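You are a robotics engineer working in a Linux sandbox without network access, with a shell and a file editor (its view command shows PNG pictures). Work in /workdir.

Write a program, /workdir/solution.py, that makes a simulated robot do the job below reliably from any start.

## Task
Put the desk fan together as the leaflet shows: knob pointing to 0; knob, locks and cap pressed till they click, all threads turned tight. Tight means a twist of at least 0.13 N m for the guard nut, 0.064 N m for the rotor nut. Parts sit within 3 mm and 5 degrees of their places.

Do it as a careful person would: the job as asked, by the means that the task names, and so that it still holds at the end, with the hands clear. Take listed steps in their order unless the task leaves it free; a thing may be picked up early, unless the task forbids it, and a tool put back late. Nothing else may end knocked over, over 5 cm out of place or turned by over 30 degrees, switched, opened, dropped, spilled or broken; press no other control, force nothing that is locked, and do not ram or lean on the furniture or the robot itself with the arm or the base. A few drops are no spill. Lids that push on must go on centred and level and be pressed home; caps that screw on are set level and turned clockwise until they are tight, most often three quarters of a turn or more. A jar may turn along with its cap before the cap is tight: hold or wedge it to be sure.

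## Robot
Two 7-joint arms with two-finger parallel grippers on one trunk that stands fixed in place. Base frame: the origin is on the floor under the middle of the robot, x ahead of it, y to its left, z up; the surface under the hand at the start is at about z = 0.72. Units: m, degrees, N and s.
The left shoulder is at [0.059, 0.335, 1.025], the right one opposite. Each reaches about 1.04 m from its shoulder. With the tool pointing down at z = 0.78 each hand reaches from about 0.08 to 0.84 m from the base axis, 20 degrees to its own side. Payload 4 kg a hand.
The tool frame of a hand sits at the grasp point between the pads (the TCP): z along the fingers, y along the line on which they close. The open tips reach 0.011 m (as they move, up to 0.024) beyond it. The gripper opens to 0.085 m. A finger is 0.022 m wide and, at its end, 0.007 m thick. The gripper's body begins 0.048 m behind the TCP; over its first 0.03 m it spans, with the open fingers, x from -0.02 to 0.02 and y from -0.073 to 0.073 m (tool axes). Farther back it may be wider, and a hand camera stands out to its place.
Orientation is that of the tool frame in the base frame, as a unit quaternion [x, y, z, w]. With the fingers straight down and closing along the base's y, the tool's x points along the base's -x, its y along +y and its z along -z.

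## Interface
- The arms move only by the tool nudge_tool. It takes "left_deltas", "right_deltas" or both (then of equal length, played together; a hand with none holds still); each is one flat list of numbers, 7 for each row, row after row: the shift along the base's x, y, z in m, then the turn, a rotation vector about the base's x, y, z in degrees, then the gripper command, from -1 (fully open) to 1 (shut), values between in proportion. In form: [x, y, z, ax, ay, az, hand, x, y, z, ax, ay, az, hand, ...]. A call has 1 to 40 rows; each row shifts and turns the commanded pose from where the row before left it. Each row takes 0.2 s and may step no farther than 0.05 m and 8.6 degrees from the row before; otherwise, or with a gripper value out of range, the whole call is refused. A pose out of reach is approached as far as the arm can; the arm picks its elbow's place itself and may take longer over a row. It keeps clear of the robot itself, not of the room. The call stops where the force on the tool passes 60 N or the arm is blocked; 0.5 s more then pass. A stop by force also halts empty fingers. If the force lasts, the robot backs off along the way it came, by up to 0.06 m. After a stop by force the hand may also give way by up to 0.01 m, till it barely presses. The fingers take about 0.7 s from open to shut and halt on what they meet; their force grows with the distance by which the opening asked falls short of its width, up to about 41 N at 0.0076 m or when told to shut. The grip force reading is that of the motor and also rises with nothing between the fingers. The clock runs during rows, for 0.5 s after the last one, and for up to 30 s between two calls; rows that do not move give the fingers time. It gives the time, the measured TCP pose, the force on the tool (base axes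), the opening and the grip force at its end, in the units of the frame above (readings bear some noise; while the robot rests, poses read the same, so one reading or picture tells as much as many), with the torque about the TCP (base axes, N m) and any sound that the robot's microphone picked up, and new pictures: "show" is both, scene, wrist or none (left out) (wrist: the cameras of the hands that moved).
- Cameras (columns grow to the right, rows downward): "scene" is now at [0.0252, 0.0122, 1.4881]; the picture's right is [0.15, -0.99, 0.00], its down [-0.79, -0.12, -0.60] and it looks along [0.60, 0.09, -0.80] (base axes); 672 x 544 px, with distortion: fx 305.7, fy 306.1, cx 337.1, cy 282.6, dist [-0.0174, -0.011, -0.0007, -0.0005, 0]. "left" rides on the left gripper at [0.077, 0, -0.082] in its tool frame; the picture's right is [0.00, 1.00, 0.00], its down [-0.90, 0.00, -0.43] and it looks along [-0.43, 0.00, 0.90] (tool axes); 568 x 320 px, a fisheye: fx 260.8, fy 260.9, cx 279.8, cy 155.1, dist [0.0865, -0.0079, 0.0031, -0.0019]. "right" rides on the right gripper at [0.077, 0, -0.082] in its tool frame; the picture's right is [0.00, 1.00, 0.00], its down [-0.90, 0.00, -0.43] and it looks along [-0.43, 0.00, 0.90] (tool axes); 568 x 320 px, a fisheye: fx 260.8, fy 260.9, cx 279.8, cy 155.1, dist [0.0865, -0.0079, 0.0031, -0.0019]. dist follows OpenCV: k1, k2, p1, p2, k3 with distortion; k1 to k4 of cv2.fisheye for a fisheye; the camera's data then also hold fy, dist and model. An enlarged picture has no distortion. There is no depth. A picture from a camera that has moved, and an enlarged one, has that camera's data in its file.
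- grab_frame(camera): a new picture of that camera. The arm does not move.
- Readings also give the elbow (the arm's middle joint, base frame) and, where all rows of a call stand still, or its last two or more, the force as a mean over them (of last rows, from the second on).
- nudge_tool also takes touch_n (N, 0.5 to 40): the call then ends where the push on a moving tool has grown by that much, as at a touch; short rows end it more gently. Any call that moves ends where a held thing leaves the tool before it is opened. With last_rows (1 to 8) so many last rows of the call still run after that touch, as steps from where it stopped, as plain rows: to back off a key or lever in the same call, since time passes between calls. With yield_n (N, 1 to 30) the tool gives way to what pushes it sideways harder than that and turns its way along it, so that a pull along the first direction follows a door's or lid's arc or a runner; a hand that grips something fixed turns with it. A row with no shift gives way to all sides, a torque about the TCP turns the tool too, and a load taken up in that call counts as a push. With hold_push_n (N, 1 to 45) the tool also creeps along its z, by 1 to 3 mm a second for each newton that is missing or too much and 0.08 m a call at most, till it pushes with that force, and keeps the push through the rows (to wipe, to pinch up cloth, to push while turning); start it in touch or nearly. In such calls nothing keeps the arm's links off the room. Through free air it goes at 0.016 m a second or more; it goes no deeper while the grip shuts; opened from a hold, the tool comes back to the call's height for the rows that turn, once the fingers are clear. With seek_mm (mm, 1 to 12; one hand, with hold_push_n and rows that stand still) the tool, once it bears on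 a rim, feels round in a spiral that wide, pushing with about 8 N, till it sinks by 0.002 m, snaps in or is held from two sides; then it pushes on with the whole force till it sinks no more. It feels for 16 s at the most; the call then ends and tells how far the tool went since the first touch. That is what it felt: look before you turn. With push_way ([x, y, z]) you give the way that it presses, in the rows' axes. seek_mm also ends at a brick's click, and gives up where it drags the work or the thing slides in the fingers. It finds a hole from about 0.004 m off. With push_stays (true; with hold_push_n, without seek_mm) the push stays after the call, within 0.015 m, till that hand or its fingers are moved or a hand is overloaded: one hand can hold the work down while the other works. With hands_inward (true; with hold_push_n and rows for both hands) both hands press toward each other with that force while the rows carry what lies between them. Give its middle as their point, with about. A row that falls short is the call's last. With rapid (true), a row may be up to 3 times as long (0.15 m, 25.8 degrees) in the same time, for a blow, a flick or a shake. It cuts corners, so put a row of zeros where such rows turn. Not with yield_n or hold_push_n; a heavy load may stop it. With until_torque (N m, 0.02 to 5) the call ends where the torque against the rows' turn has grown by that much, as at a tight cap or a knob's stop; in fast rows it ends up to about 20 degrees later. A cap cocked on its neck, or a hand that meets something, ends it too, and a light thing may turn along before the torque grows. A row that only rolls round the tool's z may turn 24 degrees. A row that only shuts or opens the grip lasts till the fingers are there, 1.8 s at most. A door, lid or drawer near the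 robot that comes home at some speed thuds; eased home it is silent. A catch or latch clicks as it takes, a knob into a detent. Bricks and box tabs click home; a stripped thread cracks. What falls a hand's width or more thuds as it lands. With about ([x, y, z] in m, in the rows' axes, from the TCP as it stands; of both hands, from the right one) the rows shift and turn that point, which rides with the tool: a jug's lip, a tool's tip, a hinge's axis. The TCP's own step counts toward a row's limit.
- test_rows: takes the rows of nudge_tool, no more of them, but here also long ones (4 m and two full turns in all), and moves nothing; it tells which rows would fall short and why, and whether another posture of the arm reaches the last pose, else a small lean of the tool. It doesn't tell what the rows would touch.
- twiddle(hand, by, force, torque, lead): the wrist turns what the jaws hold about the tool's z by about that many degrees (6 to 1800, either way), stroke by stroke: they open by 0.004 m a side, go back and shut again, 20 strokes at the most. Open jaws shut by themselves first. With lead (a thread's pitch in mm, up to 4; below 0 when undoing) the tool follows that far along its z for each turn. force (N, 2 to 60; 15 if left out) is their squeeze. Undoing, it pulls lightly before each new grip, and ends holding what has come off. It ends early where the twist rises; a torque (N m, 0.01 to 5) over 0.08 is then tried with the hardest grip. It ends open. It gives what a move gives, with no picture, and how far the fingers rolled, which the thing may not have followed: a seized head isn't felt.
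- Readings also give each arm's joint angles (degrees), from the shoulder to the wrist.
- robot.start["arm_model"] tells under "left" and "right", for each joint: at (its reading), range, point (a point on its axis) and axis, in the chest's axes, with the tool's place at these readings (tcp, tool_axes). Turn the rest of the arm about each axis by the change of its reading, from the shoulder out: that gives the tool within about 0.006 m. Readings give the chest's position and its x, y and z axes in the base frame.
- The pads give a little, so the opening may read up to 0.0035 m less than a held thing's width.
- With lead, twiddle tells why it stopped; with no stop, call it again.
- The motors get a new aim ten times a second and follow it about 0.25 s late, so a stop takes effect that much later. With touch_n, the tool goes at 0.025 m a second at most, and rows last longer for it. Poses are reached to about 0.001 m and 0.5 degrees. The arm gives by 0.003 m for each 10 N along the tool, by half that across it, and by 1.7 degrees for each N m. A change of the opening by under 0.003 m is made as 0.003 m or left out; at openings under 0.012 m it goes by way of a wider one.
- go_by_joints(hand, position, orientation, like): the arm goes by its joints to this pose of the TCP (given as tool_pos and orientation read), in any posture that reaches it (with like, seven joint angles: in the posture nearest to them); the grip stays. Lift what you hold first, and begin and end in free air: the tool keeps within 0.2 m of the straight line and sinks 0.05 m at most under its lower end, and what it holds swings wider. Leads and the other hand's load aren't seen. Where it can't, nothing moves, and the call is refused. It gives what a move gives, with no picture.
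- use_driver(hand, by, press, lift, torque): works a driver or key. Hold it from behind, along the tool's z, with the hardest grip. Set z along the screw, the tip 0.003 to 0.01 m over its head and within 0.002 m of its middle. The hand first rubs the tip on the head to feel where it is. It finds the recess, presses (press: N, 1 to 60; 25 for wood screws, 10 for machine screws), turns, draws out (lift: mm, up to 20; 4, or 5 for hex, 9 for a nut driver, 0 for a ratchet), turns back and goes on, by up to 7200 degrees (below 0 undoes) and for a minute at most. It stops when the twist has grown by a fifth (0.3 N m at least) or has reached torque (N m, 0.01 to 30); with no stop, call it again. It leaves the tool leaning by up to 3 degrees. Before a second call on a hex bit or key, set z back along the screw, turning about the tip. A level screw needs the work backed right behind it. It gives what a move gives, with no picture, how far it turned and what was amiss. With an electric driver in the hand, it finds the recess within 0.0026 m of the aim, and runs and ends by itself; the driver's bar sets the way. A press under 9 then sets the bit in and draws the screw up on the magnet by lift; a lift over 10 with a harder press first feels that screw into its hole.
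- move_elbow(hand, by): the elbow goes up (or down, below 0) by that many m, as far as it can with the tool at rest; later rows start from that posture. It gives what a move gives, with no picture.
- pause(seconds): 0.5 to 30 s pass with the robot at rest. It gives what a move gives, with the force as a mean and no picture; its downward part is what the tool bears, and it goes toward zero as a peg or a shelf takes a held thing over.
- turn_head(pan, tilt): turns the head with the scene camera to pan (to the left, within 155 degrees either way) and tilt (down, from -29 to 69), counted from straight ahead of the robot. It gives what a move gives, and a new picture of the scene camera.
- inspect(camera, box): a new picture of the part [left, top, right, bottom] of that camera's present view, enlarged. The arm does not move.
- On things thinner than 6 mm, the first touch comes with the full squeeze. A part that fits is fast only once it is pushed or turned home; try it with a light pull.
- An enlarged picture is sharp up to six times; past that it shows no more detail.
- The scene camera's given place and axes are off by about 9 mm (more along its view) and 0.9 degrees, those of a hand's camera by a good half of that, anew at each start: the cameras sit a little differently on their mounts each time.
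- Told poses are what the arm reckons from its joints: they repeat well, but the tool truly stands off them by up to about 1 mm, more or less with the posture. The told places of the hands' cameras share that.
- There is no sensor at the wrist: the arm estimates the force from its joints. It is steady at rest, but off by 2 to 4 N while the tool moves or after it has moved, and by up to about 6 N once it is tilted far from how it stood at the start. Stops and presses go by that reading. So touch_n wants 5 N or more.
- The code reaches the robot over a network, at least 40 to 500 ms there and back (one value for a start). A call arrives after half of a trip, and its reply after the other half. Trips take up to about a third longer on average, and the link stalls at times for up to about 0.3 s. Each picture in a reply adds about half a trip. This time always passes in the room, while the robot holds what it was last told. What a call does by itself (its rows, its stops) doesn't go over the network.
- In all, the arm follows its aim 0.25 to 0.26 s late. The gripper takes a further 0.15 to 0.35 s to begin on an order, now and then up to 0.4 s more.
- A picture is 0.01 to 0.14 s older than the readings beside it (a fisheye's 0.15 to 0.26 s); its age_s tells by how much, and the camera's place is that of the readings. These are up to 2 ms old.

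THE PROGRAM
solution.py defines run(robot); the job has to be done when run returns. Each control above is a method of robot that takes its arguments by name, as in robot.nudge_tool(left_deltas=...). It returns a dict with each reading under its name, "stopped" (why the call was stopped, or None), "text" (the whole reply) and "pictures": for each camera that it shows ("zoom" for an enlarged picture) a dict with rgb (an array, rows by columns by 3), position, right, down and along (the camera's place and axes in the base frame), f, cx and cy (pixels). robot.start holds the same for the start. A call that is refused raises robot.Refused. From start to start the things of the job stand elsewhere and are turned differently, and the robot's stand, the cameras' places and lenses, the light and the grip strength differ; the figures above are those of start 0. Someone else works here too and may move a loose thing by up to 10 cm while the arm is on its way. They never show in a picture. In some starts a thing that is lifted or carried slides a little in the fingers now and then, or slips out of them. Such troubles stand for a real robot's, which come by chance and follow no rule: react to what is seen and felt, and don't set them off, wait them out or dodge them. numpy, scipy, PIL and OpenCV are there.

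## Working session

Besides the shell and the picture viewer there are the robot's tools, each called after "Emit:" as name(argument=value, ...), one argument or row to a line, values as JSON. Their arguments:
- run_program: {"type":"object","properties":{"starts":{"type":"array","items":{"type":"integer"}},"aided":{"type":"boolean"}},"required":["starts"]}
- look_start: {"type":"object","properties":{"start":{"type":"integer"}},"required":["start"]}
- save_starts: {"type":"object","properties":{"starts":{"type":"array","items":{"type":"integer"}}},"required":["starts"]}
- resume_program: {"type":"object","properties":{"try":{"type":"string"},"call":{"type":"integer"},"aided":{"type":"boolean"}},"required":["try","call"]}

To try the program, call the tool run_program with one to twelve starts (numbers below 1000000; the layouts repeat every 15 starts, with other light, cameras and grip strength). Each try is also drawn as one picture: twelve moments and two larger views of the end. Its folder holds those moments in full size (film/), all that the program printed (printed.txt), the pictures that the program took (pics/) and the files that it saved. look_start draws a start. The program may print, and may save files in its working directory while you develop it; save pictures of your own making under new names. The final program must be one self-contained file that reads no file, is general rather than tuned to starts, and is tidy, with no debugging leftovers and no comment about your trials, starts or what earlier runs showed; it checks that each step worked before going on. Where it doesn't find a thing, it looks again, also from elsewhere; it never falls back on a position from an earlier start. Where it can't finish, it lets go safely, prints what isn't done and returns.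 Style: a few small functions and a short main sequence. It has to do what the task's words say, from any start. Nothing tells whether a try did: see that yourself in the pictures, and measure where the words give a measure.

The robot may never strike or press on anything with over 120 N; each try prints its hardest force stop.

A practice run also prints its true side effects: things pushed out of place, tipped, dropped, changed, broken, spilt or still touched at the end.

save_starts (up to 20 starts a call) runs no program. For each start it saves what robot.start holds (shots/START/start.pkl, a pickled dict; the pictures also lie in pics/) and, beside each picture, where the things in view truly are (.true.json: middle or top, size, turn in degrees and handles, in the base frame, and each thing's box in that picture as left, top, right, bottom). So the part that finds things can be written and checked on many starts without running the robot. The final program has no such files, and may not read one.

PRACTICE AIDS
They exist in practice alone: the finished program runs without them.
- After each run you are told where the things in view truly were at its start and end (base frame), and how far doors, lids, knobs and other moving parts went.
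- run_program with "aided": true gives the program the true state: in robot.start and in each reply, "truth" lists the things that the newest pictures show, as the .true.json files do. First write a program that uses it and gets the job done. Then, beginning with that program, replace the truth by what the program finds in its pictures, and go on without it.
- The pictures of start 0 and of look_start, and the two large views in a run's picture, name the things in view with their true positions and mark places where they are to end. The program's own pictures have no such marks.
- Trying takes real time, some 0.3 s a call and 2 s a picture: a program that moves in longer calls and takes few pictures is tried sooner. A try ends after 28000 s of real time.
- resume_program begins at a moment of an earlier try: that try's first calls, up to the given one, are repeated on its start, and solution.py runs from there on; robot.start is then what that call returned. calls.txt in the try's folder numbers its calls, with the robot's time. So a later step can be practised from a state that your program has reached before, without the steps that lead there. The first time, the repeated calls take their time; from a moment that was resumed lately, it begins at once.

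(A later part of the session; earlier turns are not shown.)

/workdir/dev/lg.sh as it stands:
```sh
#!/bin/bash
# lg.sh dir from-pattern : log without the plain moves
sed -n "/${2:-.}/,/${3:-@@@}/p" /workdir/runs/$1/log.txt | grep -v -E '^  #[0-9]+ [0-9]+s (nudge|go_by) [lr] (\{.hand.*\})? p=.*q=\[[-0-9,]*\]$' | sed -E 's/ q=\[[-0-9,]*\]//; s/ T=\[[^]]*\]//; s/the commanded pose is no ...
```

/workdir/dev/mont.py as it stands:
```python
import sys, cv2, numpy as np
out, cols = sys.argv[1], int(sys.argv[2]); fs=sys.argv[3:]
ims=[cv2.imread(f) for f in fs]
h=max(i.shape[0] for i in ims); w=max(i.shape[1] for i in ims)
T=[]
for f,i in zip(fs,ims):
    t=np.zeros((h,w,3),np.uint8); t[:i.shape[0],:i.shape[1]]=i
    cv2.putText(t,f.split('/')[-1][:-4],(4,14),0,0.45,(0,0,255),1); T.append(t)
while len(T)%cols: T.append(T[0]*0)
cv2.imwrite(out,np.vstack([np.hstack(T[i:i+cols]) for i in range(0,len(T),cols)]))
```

Emit:
run_program(
  starts=[101,102,104,105,106,107],
  aided=true,
)

```text
start 101: the program ran to its end; ended at 1157 s after 483 calls; force stops 0; side effects: none; picture: runs/023_start101/film.png
truly, at the start (base frame, m): desk fan base middle [0.486, 0.006, 0.798], turned -136.0 degrees; rear fan guard middle [0.502, 0.27, 0.753], turned -90.0 degrees; fan rotor middle [0.7, 0.305, 0.737], turned -45.0 degrees; front fan guard middle [0.502, -0.27, 0.748], turned -90.0 degrees; speed knob middle [0.724, -0.186, 0.732], turned -72.0 degrees; guard nut middle [0.655, 0.182, 0.731], turned -90.0 degrees; rotor nut middle [0.73, 0.182, 0.732], turned -90.0 degrees; guard lock middle [0.581, -0.405, 0.727], turned -100.0 degrees; guard lock middle [0.67, -0.251, 0.731], turned 56.0 degrees; guard lock middle [0.66, -0.378, 0.731], turned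 95.0 degrees; guard lock middle [0.65, -0.351, 0.731], turned -90.0 degrees; centre cap middle [0.725, -0.31, 0.73], turned -90.0 degrees; rotor draining tray middle [0.59, 0.27, 0.726], turned -90.0 degrees; guard draining tray middle [0.59, -0.27, 0.726], turned -90.0 degrees
truly, at the end (base frame, m): desk fan base middle [0.486, 0.007, 0.798], turned -136.0 degrees; rear fan guard middle [0.514, -0.022, 0.849], turned -136.0 degrees; fan rotor middle [0.514, -0.022, 0.855], turned -136.0 degrees; front fan guard middle [0.514, -0.022, 0.888], turned -46.0 degrees; speed knob middle [0.428, 0.065, 0.757], turned -136.0 degrees; guard nut middle [0.514, -0.022, 0.832], turned -54.0 degrees; rotor nut middle [0.514, -0.022, 0.876], turned -76.0 degrees; guard lock middle [0.621, -0.024, 0.877], turned -11.0 degrees; guard lock middle [0.516, 0.085, 0.877], turned 145.0 degrees; guard lock middle [0.407, -0.02, 0.877], turned -177.0 degrees; guard lock middle [0.512, -0.129, 0.877], turned 28.0 degrees; centre cap middle [0.514, -0.022, 0.913], turned -61.0 degrees; cabinet top panel middle [0.484, -0.815, 0.74], turned -94.0 degrees; guard draining tray middle [0.59, -0.27, 0.726], turned -90.0 degrees; rotor draining tray middle [0.59, 0.27, 0.726], turned -90.0 degrees
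truly, parts that move: right orange cabinet door turns from 0 (shut) to 150 (open) degrees: 0 at the start, 0 to 0 on the way, 0 at the end
The fan is put together.

start 102: the program ran to its end; ended at 1264 s after 511 calls; force stops 0; side effects: none; picture: runs/023_start102/film.png
truly, at the start (base frame, m): desk fan base middle [0.591, 0.096, 0.798], turned 113.0 degrees; rear fan guard middle [0.531, 0.374, 0.753], turned -91.0 degrees; fan rotor middle [0.729, 0.407, 0.737], turned -46.0 degrees; front fan guard middle [0.552, -0.17, 0.748], turned -90.0 degrees; speed knob middle [0.693, -0.078, 0.732], turned 127.0 degrees; guard nut middle [0.683, 0.285, 0.731], turned -91.0 degrees; rotor nut middle [0.758, 0.284, 0.732], turned -91.0 degrees; guard lock middle [0.737, -0.088, 0.731], turned -148.0 degrees; guard lock middle [0.737, -0.135, 0.731], turned 133.0 degrees; guard lock middle [0.759, -0.168, 0.731], turned -84.0 degrees; guard lock middle [0.724, -0.275, 0.731], turned -67.0 degrees; centre cap middle [0.731, -0.214, 0.73], turned 170.0 degrees; guard draining tray middle [0.64, -0.17, 0.726], turned -90.0 degrees; rotor draining tray middle [0.619, 0.374, 0.726], turned -91.0 degrees
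truly, at the end (base frame, m): desk fan base middle [0.591, 0.096, 0.798], turned 111.0 degrees; rear fan guard middle [0.553, 0.082, 0.849], turned -160.0 degrees; fan rotor middle [0.553, 0.082, 0.855], turned -69.0 degrees; front fan guard middle [0.554, 0.082, 0.888], turned -70.0 degrees; speed knob middle [0.667, 0.125, 0.757], turned 113.0 degrees; guard nut middle [0.553, 0.082, 0.832], turned -45.0 degrees; rotor nut middle [0.553, 0.082, 0.876], turned -85.0 degrees; guard lock middle [0.598, 0.179, 0.877], turned -112.0 degrees; guard lock middle [0.456, 0.127, 0.877], turned 94.0 degrees; guard lock middle [0.651, 0.037, 0.877], turned -89.0 degrees; guard lock middle [0.509, -0.015, 0.877], turned 43.0 degrees; centre cap middle [0.554, 0.082, 0.913], turned -170.0 degrees; cabinet top panel middle [0.534, -0.715, 0.74], turned -94.0 degrees; rotor draining tray middle [0.619, 0.374, 0.726], turned -91.0 degrees
truly, parts that move: right pink door pivot pin slides from 0 (shut) to 8 (open) mm: -0 at the start, -0 to -0 on the way, -0 at the end; right orange cabinet door turns from 0 (shut) to 150 (open) degrees: 0 at the start, 0 to 0 on the way, 0 at the end
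Trying again: the part slipped out of the fingers.
call 237
Trying again: the fingers missed the lock.
call 287
The fan is put together.

start 104: the program ran to its end; ended at 386 s after 216 calls; force stops 0; side effects: none; picture: runs/023_start104/film.png
truly, at the start (base frame, m): desk fan base middle [0.548, 0.1, 0.798], turned -126.0 degrees; rear fan guard middle [0.497, 0.364, 0.753], turned -89.0 degrees; fan rotor middle [0.694, 0.403, 0.737], turned -44.0 degrees; front fan guard middle [0.502, -0.17, 0.748], turned -90.0 degrees; speed knob middle [0.676, -0.068, 0.732], turned -52.0 degrees; guard nut middle [0.651, 0.279, 0.731], turned -89.0 degrees; rotor nut middle [0.726, 0.28, 0.732], turned -89.0 degrees; guard lock middle [0.629, -0.3, 0.727], turned 92.0 degrees; guard lock middle [0.65, -0.143, 0.731], turned -90.0 degrees; guard lock middle [0.65, -0.197, 0.731], turned -90.0 degrees; guard lock middle [0.65, -0.251, 0.731], turned -90.0 degrees; centre cap middle [0.716, -0.264, 0.73], turned 142.0 degrees; guard draining tray middle [0.59, -0.17, 0.726], turned -90.0 degrees; rotor draining tray middle [0.585, 0.366, 0.726], turned -89.0 degrees; screwdriver middle [0.83, -0.369, 0.731], turned 84.0 degrees
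truly, at the end (base frame, m): desk fan base middle [0.548, 0.1, 0.798], turned -126.0 degrees; rear fan guard middle [0.58, 0.076, 0.849], turned -126.0 degrees; fan rotor middle [0.69, 0.421, 0.737], turned -42.0 degrees; front fan guard middle [0.502, -0.17, 0.748], turned -90.0 degrees; speed knob middle [0.481, 0.148, 0.757], turned -126.0 degrees; guard nut middle [0.652, 0.29, 0.731], turned -87.0 degrees; rotor nut middle [0.727, 0.299, 0.732], turned -87.0 degrees; guard lock middle [0.629, -0.3, 0.727], turned 92.0 degrees; guard lock middle [0.65, -0.143, 0.731], turned -90.0 degrees; guard lock middle [0.65, -0.197, 0.731], turned -90.0 degrees; guard lock middle [0.65, -0.251, 0.731], turned -90.0 degrees; centre cap middle [0.716, -0.264, 0.73], turned 142.0 degrees; cabinet top panel middle [0.484, -0.715, 0.74], turned -94.0 degrees; rotor draining tray middle [0.582, 0.38, 0.726], turned -87.0 degrees; right pink door pivot pin middle [0.658, 0.799, 0.866], slid to -0.0 (shut 0.0, open 0.008); right pink door handle screw middle [0.691, 0.783, 0.884], turned to 0.0 degrees (shut 0.0, open 720.0)
truly, parts that move: right pink door pivot pin slides from 0 (shut) to 8 (open) mm: -0 at the start, -0 to -0 on the way, -0 at the end; right pink door handle screw turns from 0 (shut) to 720 (open) degrees: 0 at the start, 0 to 0 on the way, 0 at the end
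Trying again: the fingers missed the guard nut.
call 138
Trying again: the fingers missed the guard nut.
call 152
Trying again: the fingers missed the guard nut.
call 166
Trying again: the fingers missed the guard nut.
call 180
Trying again: the fingers missed the guard nut.
call 194
Trying again: the fingers missed the guard nut.
call 208
Giving up: it failed too often. Not done: guard nut, rotor, rotor nut, front guard, lock, lock, lock, lock, cap

start 105: the program ran to its end; ended at 462 s after 215 calls; force stops 0; side effects: none; picture: runs/023_start105/film.png
truly, at the start (base frame, m): desk fan base middle [0.557, 0.124, 0.798], turned -91.0 degrees; rear fan guard middle [0.486, 0.361, 0.753], turned -86.0 degrees; fan rotor middle [0.681, 0.409, 0.737], turned -41.0 degrees; front fan guard middle [0.502, -0.17, 0.748], turned -90.0 degrees; speed knob middle [0.725, -0.125, 0.732], turned -90.0 degrees; guard nut middle [0.644, 0.283, 0.731], turned -86.0 degrees; rotor nut middle [0.719, 0.288, 0.732], turned -86.0 degrees; guard lock middle [0.625, -0.089, 0.731], turned -94.0 degrees; guard lock middle [0.644, -0.198, 0.731], turned -29.0 degrees; guard lock middle [0.687, -0.278, 0.731], turned -84.0 degrees; guard lock middle [0.629, -0.248, 0.731], turned 120.0 degrees; centre cap middle [0.744, -0.213, 0.73], turned 90.0 degrees; guard draining tray middle [0.59, -0.17, 0.726], turned -90.0 degrees; rotor draining tray middle [0.574, 0.367, 0.726], turned -86.0 degrees; screwdriver middle [0.83, -0.369, 0.731], turned 84.0 degrees
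truly, at the end (base frame, m): desk fan base middle [0.557, 0.125, 0.798], turned -91.0 degrees; rear fan guard middle [0.596, 0.124, 0.849], turned -91.0 degrees; fan rotor middle [0.736, 0.403, 0.737], turned -55.0 degrees; front fan guard middle [0.502, -0.17, 0.748], turned -90.0 degrees; speed knob middle [0.475, 0.126, 0.757], turned -91.0 degrees; guard nut middle [0.644, 0.288, 0.731], turned -85.0 degrees; rotor nut middle [0.729, 0.267, 0.732], turned -108.0 degrees; guard lock middle [0.625, -0.089, 0.731], turned -94.0 degrees; guard lock middle [0.644, -0.198, 0.731], turned -29.0 degrees; guard lock middle [0.687, -0.278, 0.731], turned -84.0 degrees; guard lock middle [0.629, -0.248, 0.731], turned 120.0 degrees; centre cap middle [0.744, -0.213, 0.73], turned 90.0 degrees; cabinet top panel middle [0.484, -0.715, 0.74], turned -94.0 degrees; rotor draining tray middle [0.603, 0.391, 0.726], turned -100.0 degrees; right pink door pivot pin middle [0.658, 0.799, 0.866], slid to -0.0 (shut 0.0, open 0.008)
truly, parts that move: right pink door pivot pin slides from 0 (shut) to 8 (open) mm: -0 at the start, -0 to -0 on the way, -0 at the end; left pink door pivot pin slides from 0 (shut) to 8 (open) mm: -0 at the start, -0 to -0 on the way, -0 at the end
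Trying again: something is in the way to the guard nut.
call 137
Trying again: the fingers missed the guard nut.
call 151
Trying again: the fingers missed the guard nut.
call 165
Trying again: the fingers missed the guard nut.
call 179
Trying again: the fingers missed the guard nut.
call 193
Trying again: the fingers missed the guard nut.
call 207
Giving up: it failed too often. Not done: guard nut, rotor, rotor nut, front guard, lock, lock, lock, lock, cap

start 106: the program ran to its end; ended at 1326 s after 420 calls; force stops 0; side effects: none; picture: runs/023_start106/film.png
truly, at the start (base frame, m): desk fan base middle [0.589, 0.054, 0.798], turned -3.0 degrees; rear fan guard middle [0.55, 0.314, 0.753], turned -92.0 degrees; fan rotor middle [0.749, 0.343, 0.737], turned -47.0 degrees; front fan guard middle [0.549, -0.222, 0.748], turned -90.0 degrees; speed knob middle [0.747, -0.13, 0.732], turned -52.0 degrees; guard nut middle [0.701, 0.222, 0.731], turned -92.0 degrees; rotor nut middle [0.776, 0.219, 0.732], turned -92.0 degrees; guard lock middle [0.636, -0.356, 0.727], turned 145.0 degrees; guard lock middle [0.731, -0.203, 0.731], turned -10.0 degrees; guard lock middle [0.697, -0.248, 0.731], turned -90.0 degrees; guard lock middle [0.694, -0.283, 0.731], turned 47.0 degrees; centre cap middle [0.778, -0.296, 0.73], turned -150.0 degrees; guard draining tray middle [0.637, -0.221, 0.726], turned -90.0 degrees; rotor draining tray middle [0.638, 0.312, 0.726], turned -92.0 degrees
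truly, at the end (base frame, m): desk fan base middle [0.588, 0.055, 0.798], turned -3.0 degrees; rear fan guard middle [0.59, 0.095, 0.849], turned -93.0 degrees; fan rotor middle [0.59, 0.095, 0.855], turned -93.0 degrees; front fan guard middle [0.59, 0.094, 0.888], turned -93.0 degrees; speed knob middle [0.583, -0.027, 0.757], turned -3.0 degrees; guard nut middle [0.59, 0.095, 0.832], turned 170.0 degrees; rotor nut middle [0.59, 0.095, 0.876], turned -63.0 degrees; guard lock middle [0.643, -0.363, 0.727], turned 161.0 degrees; guard lock middle [0.729, -0.206, 0.731], turned -11.0 degrees; guard lock middle [0.694, -0.251, 0.731], turned -90.0 degrees; guard lock middle [0.691, -0.286, 0.731], turned 47.0 degrees; centre cap middle [0.775, -0.301, 0.73], turned -150.0 degrees; cabinet top panel middle [0.534, -0.765, 0.74], turned -94.0 degrees; right pink door pivot pin middle [0.708, 0.749, 0.866], slid to -0.0 (shut 0.0, open 0.008)
truly, parts that move: right pink door pivot pin slides from 0 (shut) to 8 (open) mm: -0 at the start, -0 to -0 on the way, -0 at the end; right orange cabinet door turns from 0 (shut) to 150 (open) degrees: 0 at the start, 0 to 0 on the way, 0 at the end
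Trying again: something is in the way to the knob.
call 68
Trying again: something is in the way to the knob.
call 84
Trying again: something is in the way to the knob.
call 100
Trying again: something is in the way to the lock.
call 325
Trying again: something is in the way to the lock.
call 341
Trying again: something is in the way to the lock.
call 357
Trying again: the fingers missed the lock.
call 375
Trying again: something is in the way to the lock.
call 392
Trying again: something is in the way to the lock.
call 408
Giving up: it failed too often. Not done: lock, lock, lock, lock, cap

start 107: the program ran to its end; ended at 217 s after 92 calls; force stops 0; side effects: none; picture: runs/023_start107/film.png
truly, at the start (base frame, m): desk fan base middle [0.575, 0.019, 0.798], turned 89.0 degrees; rear fan guard middle [0.528, 0.311, 0.753], turned -88.0 degrees; fan rotor middle [0.724, 0.354, 0.737], turned -43.0 degrees; front fan guard middle [0.552, -0.237, 0.748], turned -87.0 degrees; speed knob middle [0.787, -0.146, 0.732], turned -77.0 degrees; guard nut middle [0.684, 0.229, 0.731], turned -88.0 degrees; rotor nut middle [0.759, 0.232, 0.732], turned -88.0 degrees; guard lock middle [0.74, -0.218, 0.731], turned 35.0 degrees; guard lock middle [0.679, -0.172, 0.731], turned -73.0 degrees; guard lock middle [0.671, -0.227, 0.731], turned 4.0 degrees; guard lock middle [0.731, -0.163, 0.731], turned 162.0 degrees; centre cap middle [0.808, -0.249, 0.73], turned -50.0 degrees; guard draining tray middle [0.64, -0.231, 0.726], turned -87.0 degrees; rotor draining tray middle [0.616, 0.314, 0.726], turned -88.0 degrees; screwdriver middle [0.88, -0.418, 0.731], turned 84.0 degrees
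truly, at the end (base frame, m): desk fan base middle [0.575, 0.019, 0.798], turned 89.0 degrees; rear fan guard middle [0.528, 0.311, 0.753], turned -88.0 degrees; fan rotor middle [0.724, 0.354, 0.737], turned -43.0 degrees; front fan guard middle [0.552, -0.237, 0.748], turned -87.0 degrees; speed knob middle [0.787, -0.146, 0.732], turned -77.0 degrees; guard nut middle [0.684, 0.229, 0.731], turned -88.0 degrees; rotor nut middle [0.759, 0.232, 0.732], turned -88.0 degrees; guard lock middle [0.74, -0.218, 0.731], turned 35.0 degrees; guard lock middle [0.679, -0.172, 0.731], turned -73.0 degrees; guard lock middle [0.671, -0.227, 0.731], turned 4.0 degrees; guard lock middle [0.731, -0.163, 0.731], turned 162.0 degrees; centre cap middle [0.808, -0.249, 0.73], turned -50.0 degrees; cabinet top panel middle [0.534, -0.765, 0.74], turned -94.0 degrees; rotor draining tray middle [0.616, 0.314, 0.726], turned -88.0 degrees; right pink door pivot pin middle [0.708, 0.75, 0.866], slid to -0.0 (shut 0.0, open 0.008)
truly, parts that move: right pink door pivot pin slides from 0 (shut) to 8 (open) mm: -0 at the start, -0 to -0 on the way, -0 at the end; left pink door pivot pin slides from 0 (shut) to 8 (open) mm: -0 at the start, -0 to -0 on the way, -0 at the end; right orange cabinet door turns from 0 (shut) to 150 (open) degrees: 0 at the start, 0 to 0 on the way, 0 at the end; left teal door handle screw turns from 0 (shut) to 720 (open) degrees: -0 at the start, -0 to -0 on the way, -0 at the end; left teal door pivot pin slides from 0 (shut) to 8 (open) mm: -0 at the start, -0 to -0 on the way, -0 at the end
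Giving up: the knob is nowhere to be seen. Not done: knob, rear guard, guard nut, rotor, rotor nut, front guard, lock, lock, lock, lock, cap
```

```bash
cd /workdir/dev; W=170 ./lg.sh 023_start104 "=== s1" "TROUBLE" | head -20; grep -E "^  #13[0-8] " /workdir/runs/023_start104/log.txt | sed -E 's/ T=\[[^]]*\]//' | cut -c1-150;  W=170 ./lg.sh 023_start105 "=== s1" "TROUBLE" | head -20; cd /workdir/runs; python3 ../dev/mont.py /tmp/m.png 2 $(ls 023_start104/f013*guardnut.jpg | head -2) $(ls 023_start105/f01[345]*guardnut.jpg | head -2)
```

```text
=== s1 call 130 t=227
plan guard nut cost 0.00 left open 61 lean 0 roll 6 6 strain 0.00 0.00 room 10.2 4.1 seat yaw -255 at (653.2,278.0,720.1) yaw 0.9 tilt (0.0,0.0)
fit f0133_66_guardnut 0.76 (650.9,279.0,722.4) yaw 1.1 tilt (0.0,0.0) moved [-2.3, 0.9, 2.4] 0.1
  #135 236s nudge l {'touch_n': 8} p=[651.2,278.8,766.8] h=1.1 F=[0.5,-0.3,0.1] w=61.2 g=0.0
  #136 238s nudge l {'touch_n': 7} p=[650.5,277.9,746.3] h=1.0 F=[0.6,-1.7,0.1] w=61.2 g=0.0
fit f0137_67_guardnut 0.63 (651.2,279.0,723.3) yaw 1.1 tilt (0.0,0.0) moved [0.3, 0.1, 0.9] -0.0
TROUBLE the fingers missed the guard nut
  #131 230s nudge l  p=[654.5,277.8,969.5] h=0.7 F=[1.0,-1.6,1.0] w=61.2 g=0.1 q=[0,44,-11,56,8,81,-10]
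  #132 232s nudge l  p=[652.0,277.3,814.8] h=0.7 F=[0.0,0.9,0.5] w=61.2 g=0.0 q=[0,52,-10,71,8,58,-11]
  #134 233s nudge l  p=[651.3,279.8,817.5] h=1.1 F=[0.4,-0.9,0.6] w=61.2 g=0.0 q=[-1,51,-11,71,10,59,-12]
  #135 236s nudge l {'touch_n': 8} p=[651.2,278.8,766.8] h=1.1 F=[0.5,-0.3,0.1] w=61.2 g=0.0 q=[0,56,-10,72,10,54,-13]
  #136 238s nudge l {'touch_n': 7} p=[650.5,277.9,746.3] h=1.0 F=[0.6,-1.7,0.1] w=61.2 g=0.0 q=[0,57,-10,73,10,51,-13]
  #138 244s nudge l  p=[651.5,279.0,747.8] h=1.1 F=[0.5,1.1,4.8] w=50.7 g=48.1 q=[0,57,-10,72,10,51,-13]
=== s1 call 131 t=276
plan guard nut cost 0.00 left open 61 lean 0 roll -7 6 strain 0.00 0.00 room 6.4 4.1 seat yaw 90 at (645.4,282.3,720.1) yaw 2.6 tilt (0.0,0.0)
fit f0134_66_guardnut 0.73 (644.3,283.0,722.8) yaw 3.7 tilt (0.0,0.0) moved [-1.1, 0.7, 2.7] 1.1
  #136 288s nudge l {'touch_n': 8} p=[644.6,282.5,767.5] h=-11.4 F=[-0.2,-0.8,2.1] w=61.2 g=0.0
  #137 290s nudge l {'touch_n': 7} p=[644.7,283.3,751.1] h=-11.4 F=[-1.8,1.0,4.3] w=61.2 g=0.0 stopped in row 8 (left hand): the force on the tool changed by as much as w
TROUBLE something is in the way to the guard nut
```

View /tmp/m.png

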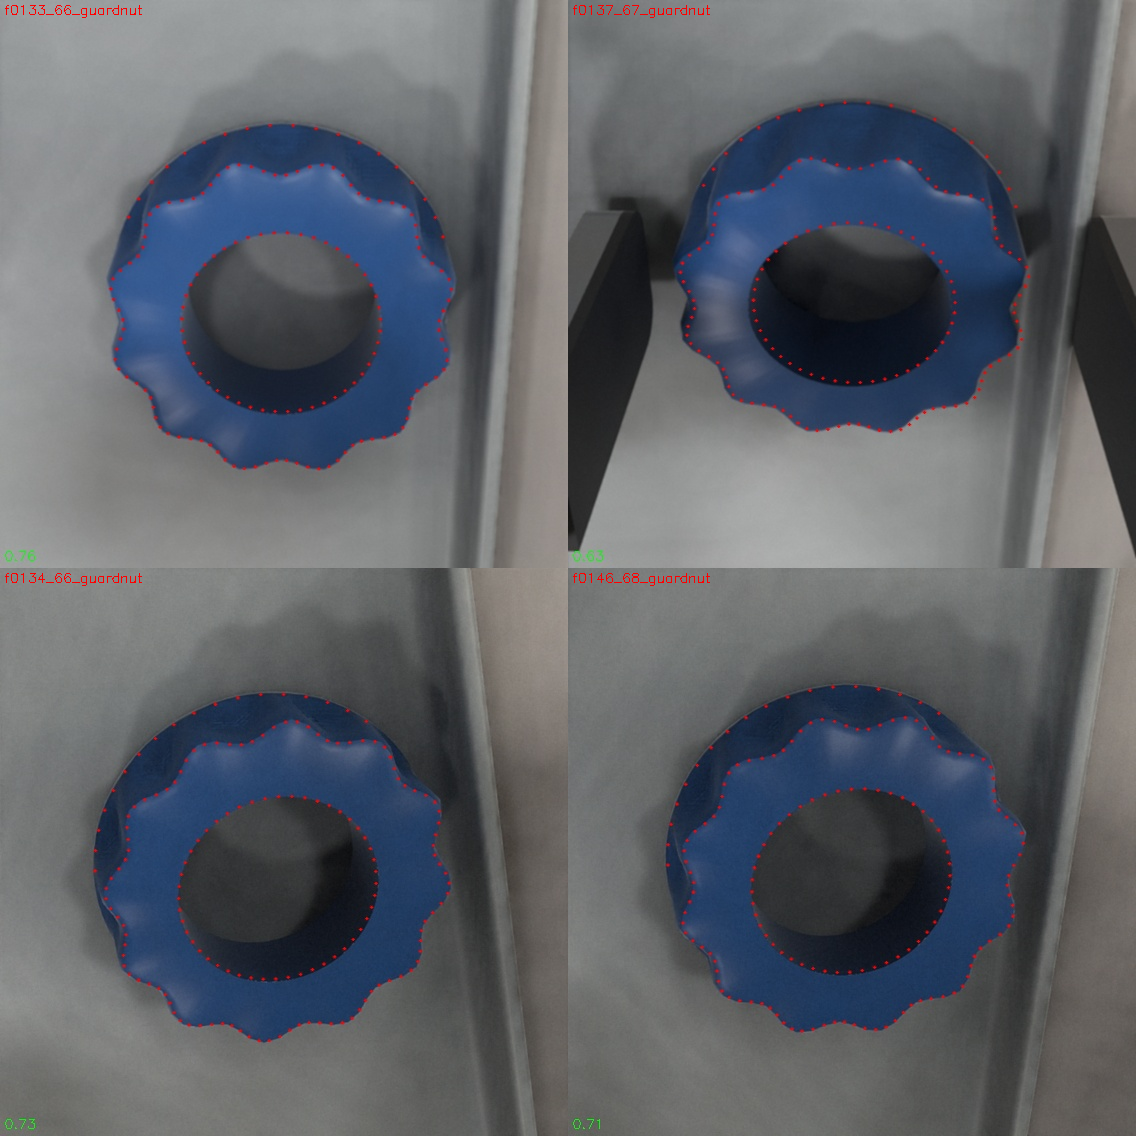

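```bash
cd /workdir/runs; for s in 101 102 104 105 106 107; do echo "-- $s"; grep -E "^tray|^fit.*_tray" 023_start$s/log.txt | sed -E 's/ tilt \(-?0.0,-?0.0\)//g; s/np.float64//g' | cut -c1-170 | head -7; done; python3 ../dev/mont.py /tmp/m.png 3 $(ls 023_start104/f00*tray.jpg | head -3) $(ls 023_start105/f00*tray.jpg | head -3)
```

```text
-- 101
tray front guard (499.6,-269.5,733.4) yaw 0.5 0.7729448158047152 (588.6,-269.6,726.5) yaw -269.6 0.6810353817416235
fit f0054_38_tray 0.78 (594.4,-269.8,720.0) yaw 90.0 moved [5.9, -0.2, 0.0] -0.4
fit f0056_39_tray 0.92 (591.2,-269.6,720.1) yaw 89.9 moved [-3.2, 0.3, 0.0] -0.0
tray rear guard (497.8,270.7,725.4) yaw 0.4 0.7295481520315786 (584.6,270.0,721.7) yaw -269.6 0.7397615855856062
fit f0060_40_tray 0.71 (594.4,269.4,720.1) yaw -269.9 moved [9.8, -0.6, 0.1] -0.3
fit f0062_41_tray 0.83 (592.2,268.9,720.2) yaw -269.9 moved [-2.1, -0.6, 0.0] -0.1
trays (591.2,-269.6,720.1) yaw 89.9 (592.2,268.9,720.2) yaw -269.9 scene [-14.0156   9.6161 -10.5159   0.       0.       0.    ] missing []
-- 102
tray front guard (546.2,-170.6,728.0) yaw -0.6 0.8656271732836197 (633.8,-172.0,723.6) yaw 89.4 0.8059269534738592
fit f0040_25_tray 0.93 (640.2,-169.8,720.0) yaw -269.9 moved [6.5, 2.2, 0.0] 0.7
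fit f0042_26_tray 0.94 (640.3,-170.0,720.0) yaw -269.9 moved [0.0, -0.2, 0.0] -0.0
tray rear guard (530.9,374.1,725.8) yaw -1.1 0.8355080997040615 (616.9,371.2,723.5) yaw 89.0 0.7501259045799297
fit f0046_27_tray 0.80 (618.9,374.1,720.0) yaw 89.4 moved [2.0, 3.0, 0.0] 0.5
fit f0048_28_tray 0.83 (619.5,373.8,720.1) yaw 89.4 moved [0.6, -0.3, 0.1] -0.0
trays (640.3,-170.0,720.0) yaw -269.9 (619.5,373.8,720.1) yaw 89.4 scene [-0.9624  6.6667 -8.4115  0.      0.      0.    ] missing []
-- 104
tray front guard (500.4,-172.0,723.0) yaw -0.2 0.6617089923496519 (591.2,-172.2,711.9) yaw 89.7 0.7930344550094216
fit f0050_35_tray 0.92 (589.1,-171.7,720.1) yaw 89.9 moved [-2.0, 0.5, 0.1] 0.2
fit f0052_36_tray 0.93 (589.1,-171.6,720.2) yaw 89.9 moved [0.0, 0.0, 0.0] 0.0
tray rear guard (498.4,366.3,723.3) yaw 0.2 0.6513058609768039 (427.6,363.6,721.3) yaw -269.7 0.4927075267264971
fit f0056_37_tray 0.44 (436.0,363.0,720.1) yaw -269.0 moved [8.4, -0.6, 0.1] 0.7
fit f0058_38_tray 0.32 (430.3,362.8,720.0) yaw -269.0 moved [-5.7, -0.2, -0.0] -0.0
trays (589.1,-171.6,720.2) yaw 89.9 (436.0,363.0,720.1) yaw -269.0 scene [ -8.4264 -23.5596  -2.38     0.       0.       0.    ] missing ['rotor', 'rotor nut']
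-- 105
tray front guard (501.2,-171.4,730.7) yaw 0.4 0.7765620345246587 (590.3,-171.0,722.9) yaw -269.8 0.7363259481404677
fit f0050_35_tray 0.81 (591.2,-169.2,720.1) yaw -269.8 moved [0.9, 1.8, 0.1] -0.1
fit f0052_36_tray 0.88 (591.7,-170.1,720.1) yaw -269.9 moved [0.5, -0.9, 0.0] -0.0
tray rear guard (483.8,362.9,722.6) yaw 4.1 0.73989827988571 (414.6,356.7,720.2) yaw -266.3 0.5720485323172153
fit f0056_37_tray 0.47 (423.3,356.7,720.1) yaw -266.2 moved [8.8, 0.0, 0.1] 0.0
fit f0058_38_tray 0.36 (423.9,356.8,720.1) yaw -266.2 moved [0.5, 0.1, 0.0] 0.0
trays (591.7,-170.1,720.1) yaw -269.9 (423.3,356.7,720.1) yaw -266.2 scene [-12.5327 -13.7075  -7.9667   0.       0.       0.    ] missing ['rotor', 'rotor nut']
-- 106
tray front guard (554.5,-217.7,709.9) yaw -0.6 0.8471833644911778 (514.7,-135.5,720.0) yaw -0.8 0.6368376025880937
fit f0046_28_tray 0.54 (523.3,-146.2,720.0) yaw 0.2 moved [8.6, -10.7, -0.0] 1.1
fit f0048_29_tray 0.32 (524.4,-132.8,720.0) yaw 0.4 moved [1.0, 13.4, 0.0] 0.1
tray rear guard (563.7,317.5,713.9) yaw -2.6 0.8455296483674092 (649.1,312.5,712.5) yaw 87.4 0.7008165522021123
fit f0052_30_tray 0.74 (638.8,312.0,720.1) yaw 88.3 moved [-10.4, -0.5, 0.1] 0.8
fit f0054_31_tray 0.90 (638.9,311.2,720.1) yaw 88.3 moved [0.1, -0.8, -0.0] 0.0
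trays (523.3,-146.2,720.0) yaw 0.2 (638.9,311.2,720.1) yaw 88.3 scene [-13.8052  -2.7354 -19.8208   0.       0.       0.    ] missing ['cap', 'knob', 'lock', 'lock', 'loc
-- 107
tray front guard (559.4,-237.2,719.5) yaw 4.3 0.7636414144224991 (643.7,-230.6,716.3) yaw -265.6 0.6468473776326681
fit f0044_29_tray 0.64 (642.2,-228.3,720.0) yaw -266.6 moved [-1.5, 2.4, -0.0] -1.0
fit f0046_30_tray 0.72 (639.8,-231.2,719.9) yaw -266.7 moved [-2.3, -2.9, -0.1] -0.0
tray rear guard (529.0,311.7,719.1) yaw 3.0 0.7253428010165303 (617.3,318.0,712.1) yaw -267.1 0.7792139250214707
fit f0050_31_tray 0.69 (618.2,314.4,720.0) yaw -267.6 moved [0.8, -3.5, -0.0] -0.5
fit f0052_32_tray 0.78 (615.3,313.5,720.1) yaw -267.5 moved [-2.8, -1.0, 0.1] 0.1
trays (639.8,-231.2,719.9) yaw -266.7 (615.3,313.5,720.1) yaw -267.5 scene [  8.0813 -13.8294   8.7705   0.       0.       0.    ] missing ['knob']
```

View /tmp/m.png

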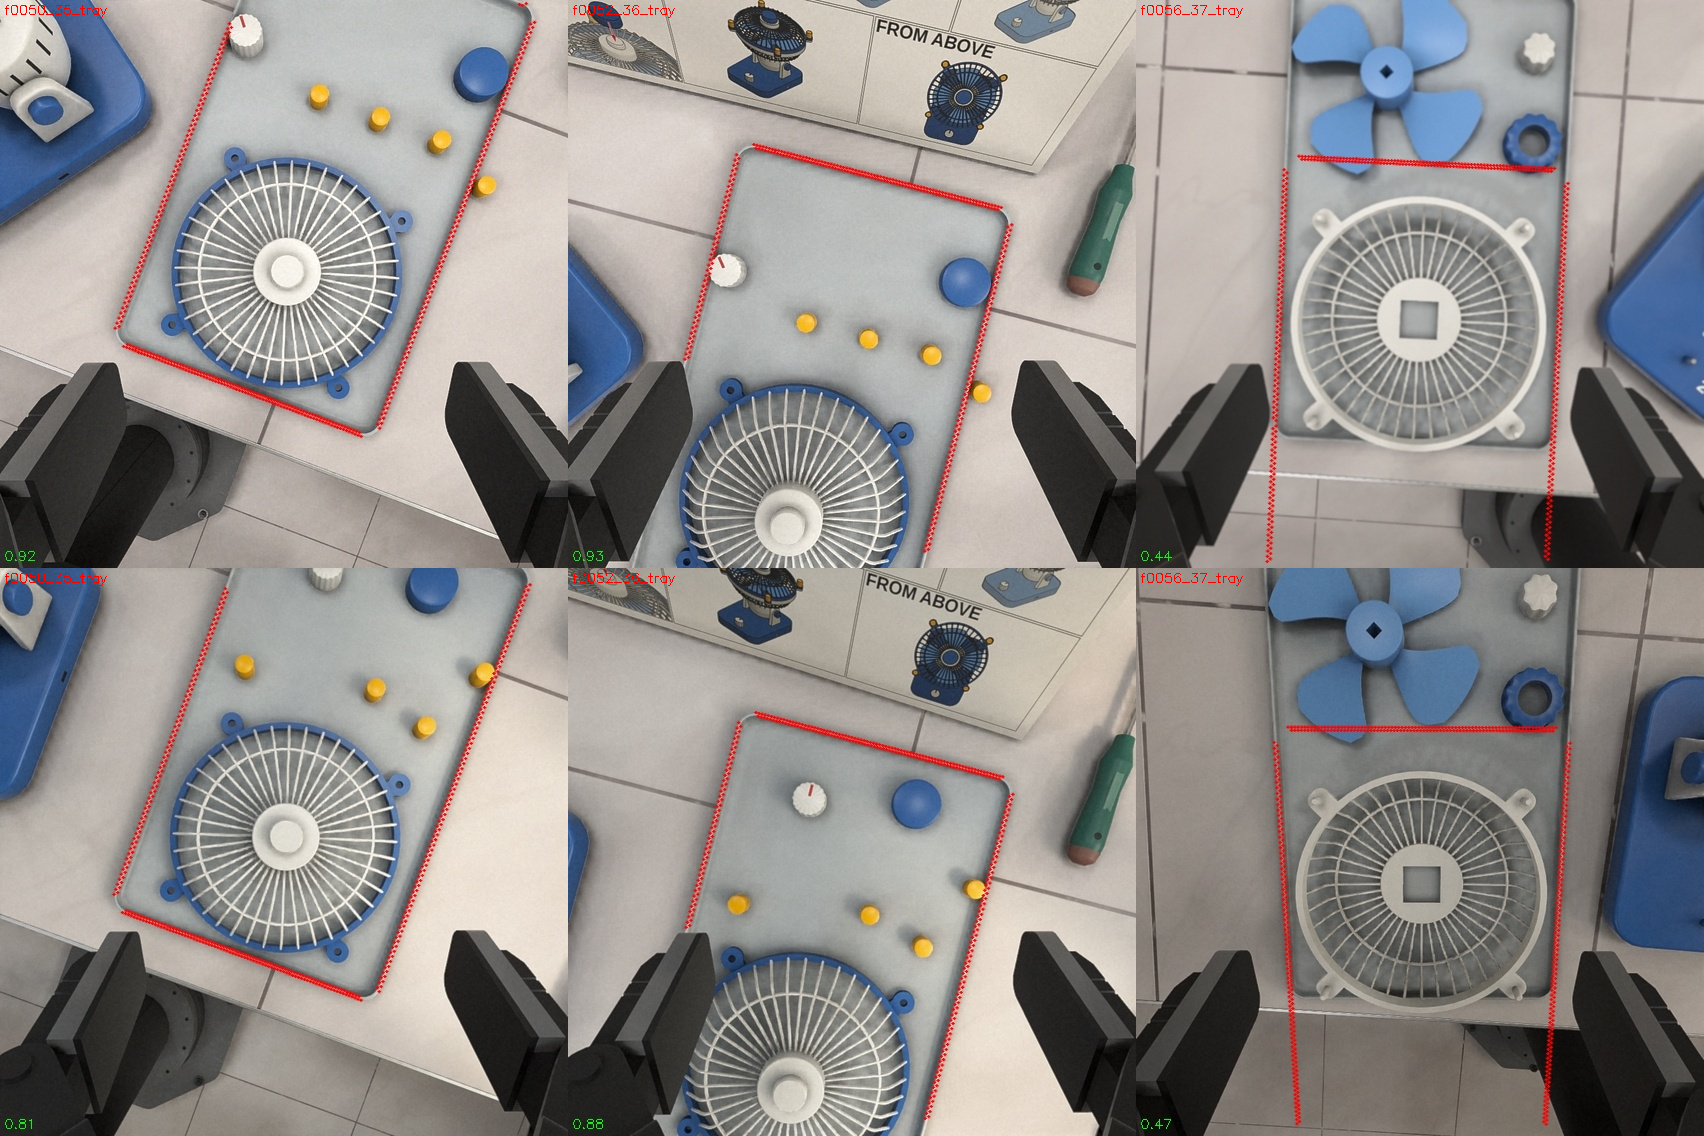

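```bash
cd /workdir/runs; ls 023_start104/pics | head -12; cat 023_start104/pics/$(ls 023_start104/pics | grep zoom.json | head -1); echo; grep -E "^overview knob" 023_start107/log.txt | sed 's/np.float64//g' | cut -c1-200; ls 023_start107/v00*.png | tr '\n' ' '; python3 ../dev/mont.py /tmp/m.png 3 023_start107/v0046.png $(ls 023_start107/pics/*zoom.png | head -3)  023_start107/v0044.png 023_start107/v0052.png
```

```text
000_left.json
000_left.png
000_right.json
000_right.png
000_scene.json
000_scene.png
007_scene.json
007_scene.png
008_zoom.json
008_zoom.png
009_zoom.json
009_zoom.png
{"position": [0.0293, 0.0001, 1.4922], "right": [0.0015, -1.0, 0.0], "down": [-0.7655, -0.0011, -0.6434], "along": [0.6434, 0.0009, -0.7655], "f": 1192.1, "cx": 359.4, "cy": 197.0, "age_s": 0.026}
overview knob
overview knob
overview knob
overview knob
overview knob
overview knob
overview knob
overview knob
overview knob
overview knob
overview knob
overview knob
overview knob
overview knob
overview knob
overview knob
023_start107/v0010.png 023_start107/v0012.png 023_start107/v0014.png 023_start107/v0016.png 023_start107/v0018.png 023_start107/v0020.png 023_start107/v0022.png 023_start107/v0024.png 023_start107/v0029.png 023_start107/v0031.png 023_start107/v0033.png 023_start107/v0035.png 023_start107/v0037.png 023_start107/v0039.png 023_start107/v0041.png 023_start107/v0044.png 023_start107/v0046.png 023_start107/v0050.png 023_start107/v0052.png 023_start107/v0060.png 023_start107/v0062.png 023_start107/v0066.png 023_start107/v0068.png 023_start107/v0070.png 023_start107/v0074.png 023_start107/v0076.png 023_start107/v0080.png 023_start107/v0082.png 023_start107/v0084.png 023_start107/v0088.png 023_start107/v0090.png 
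```

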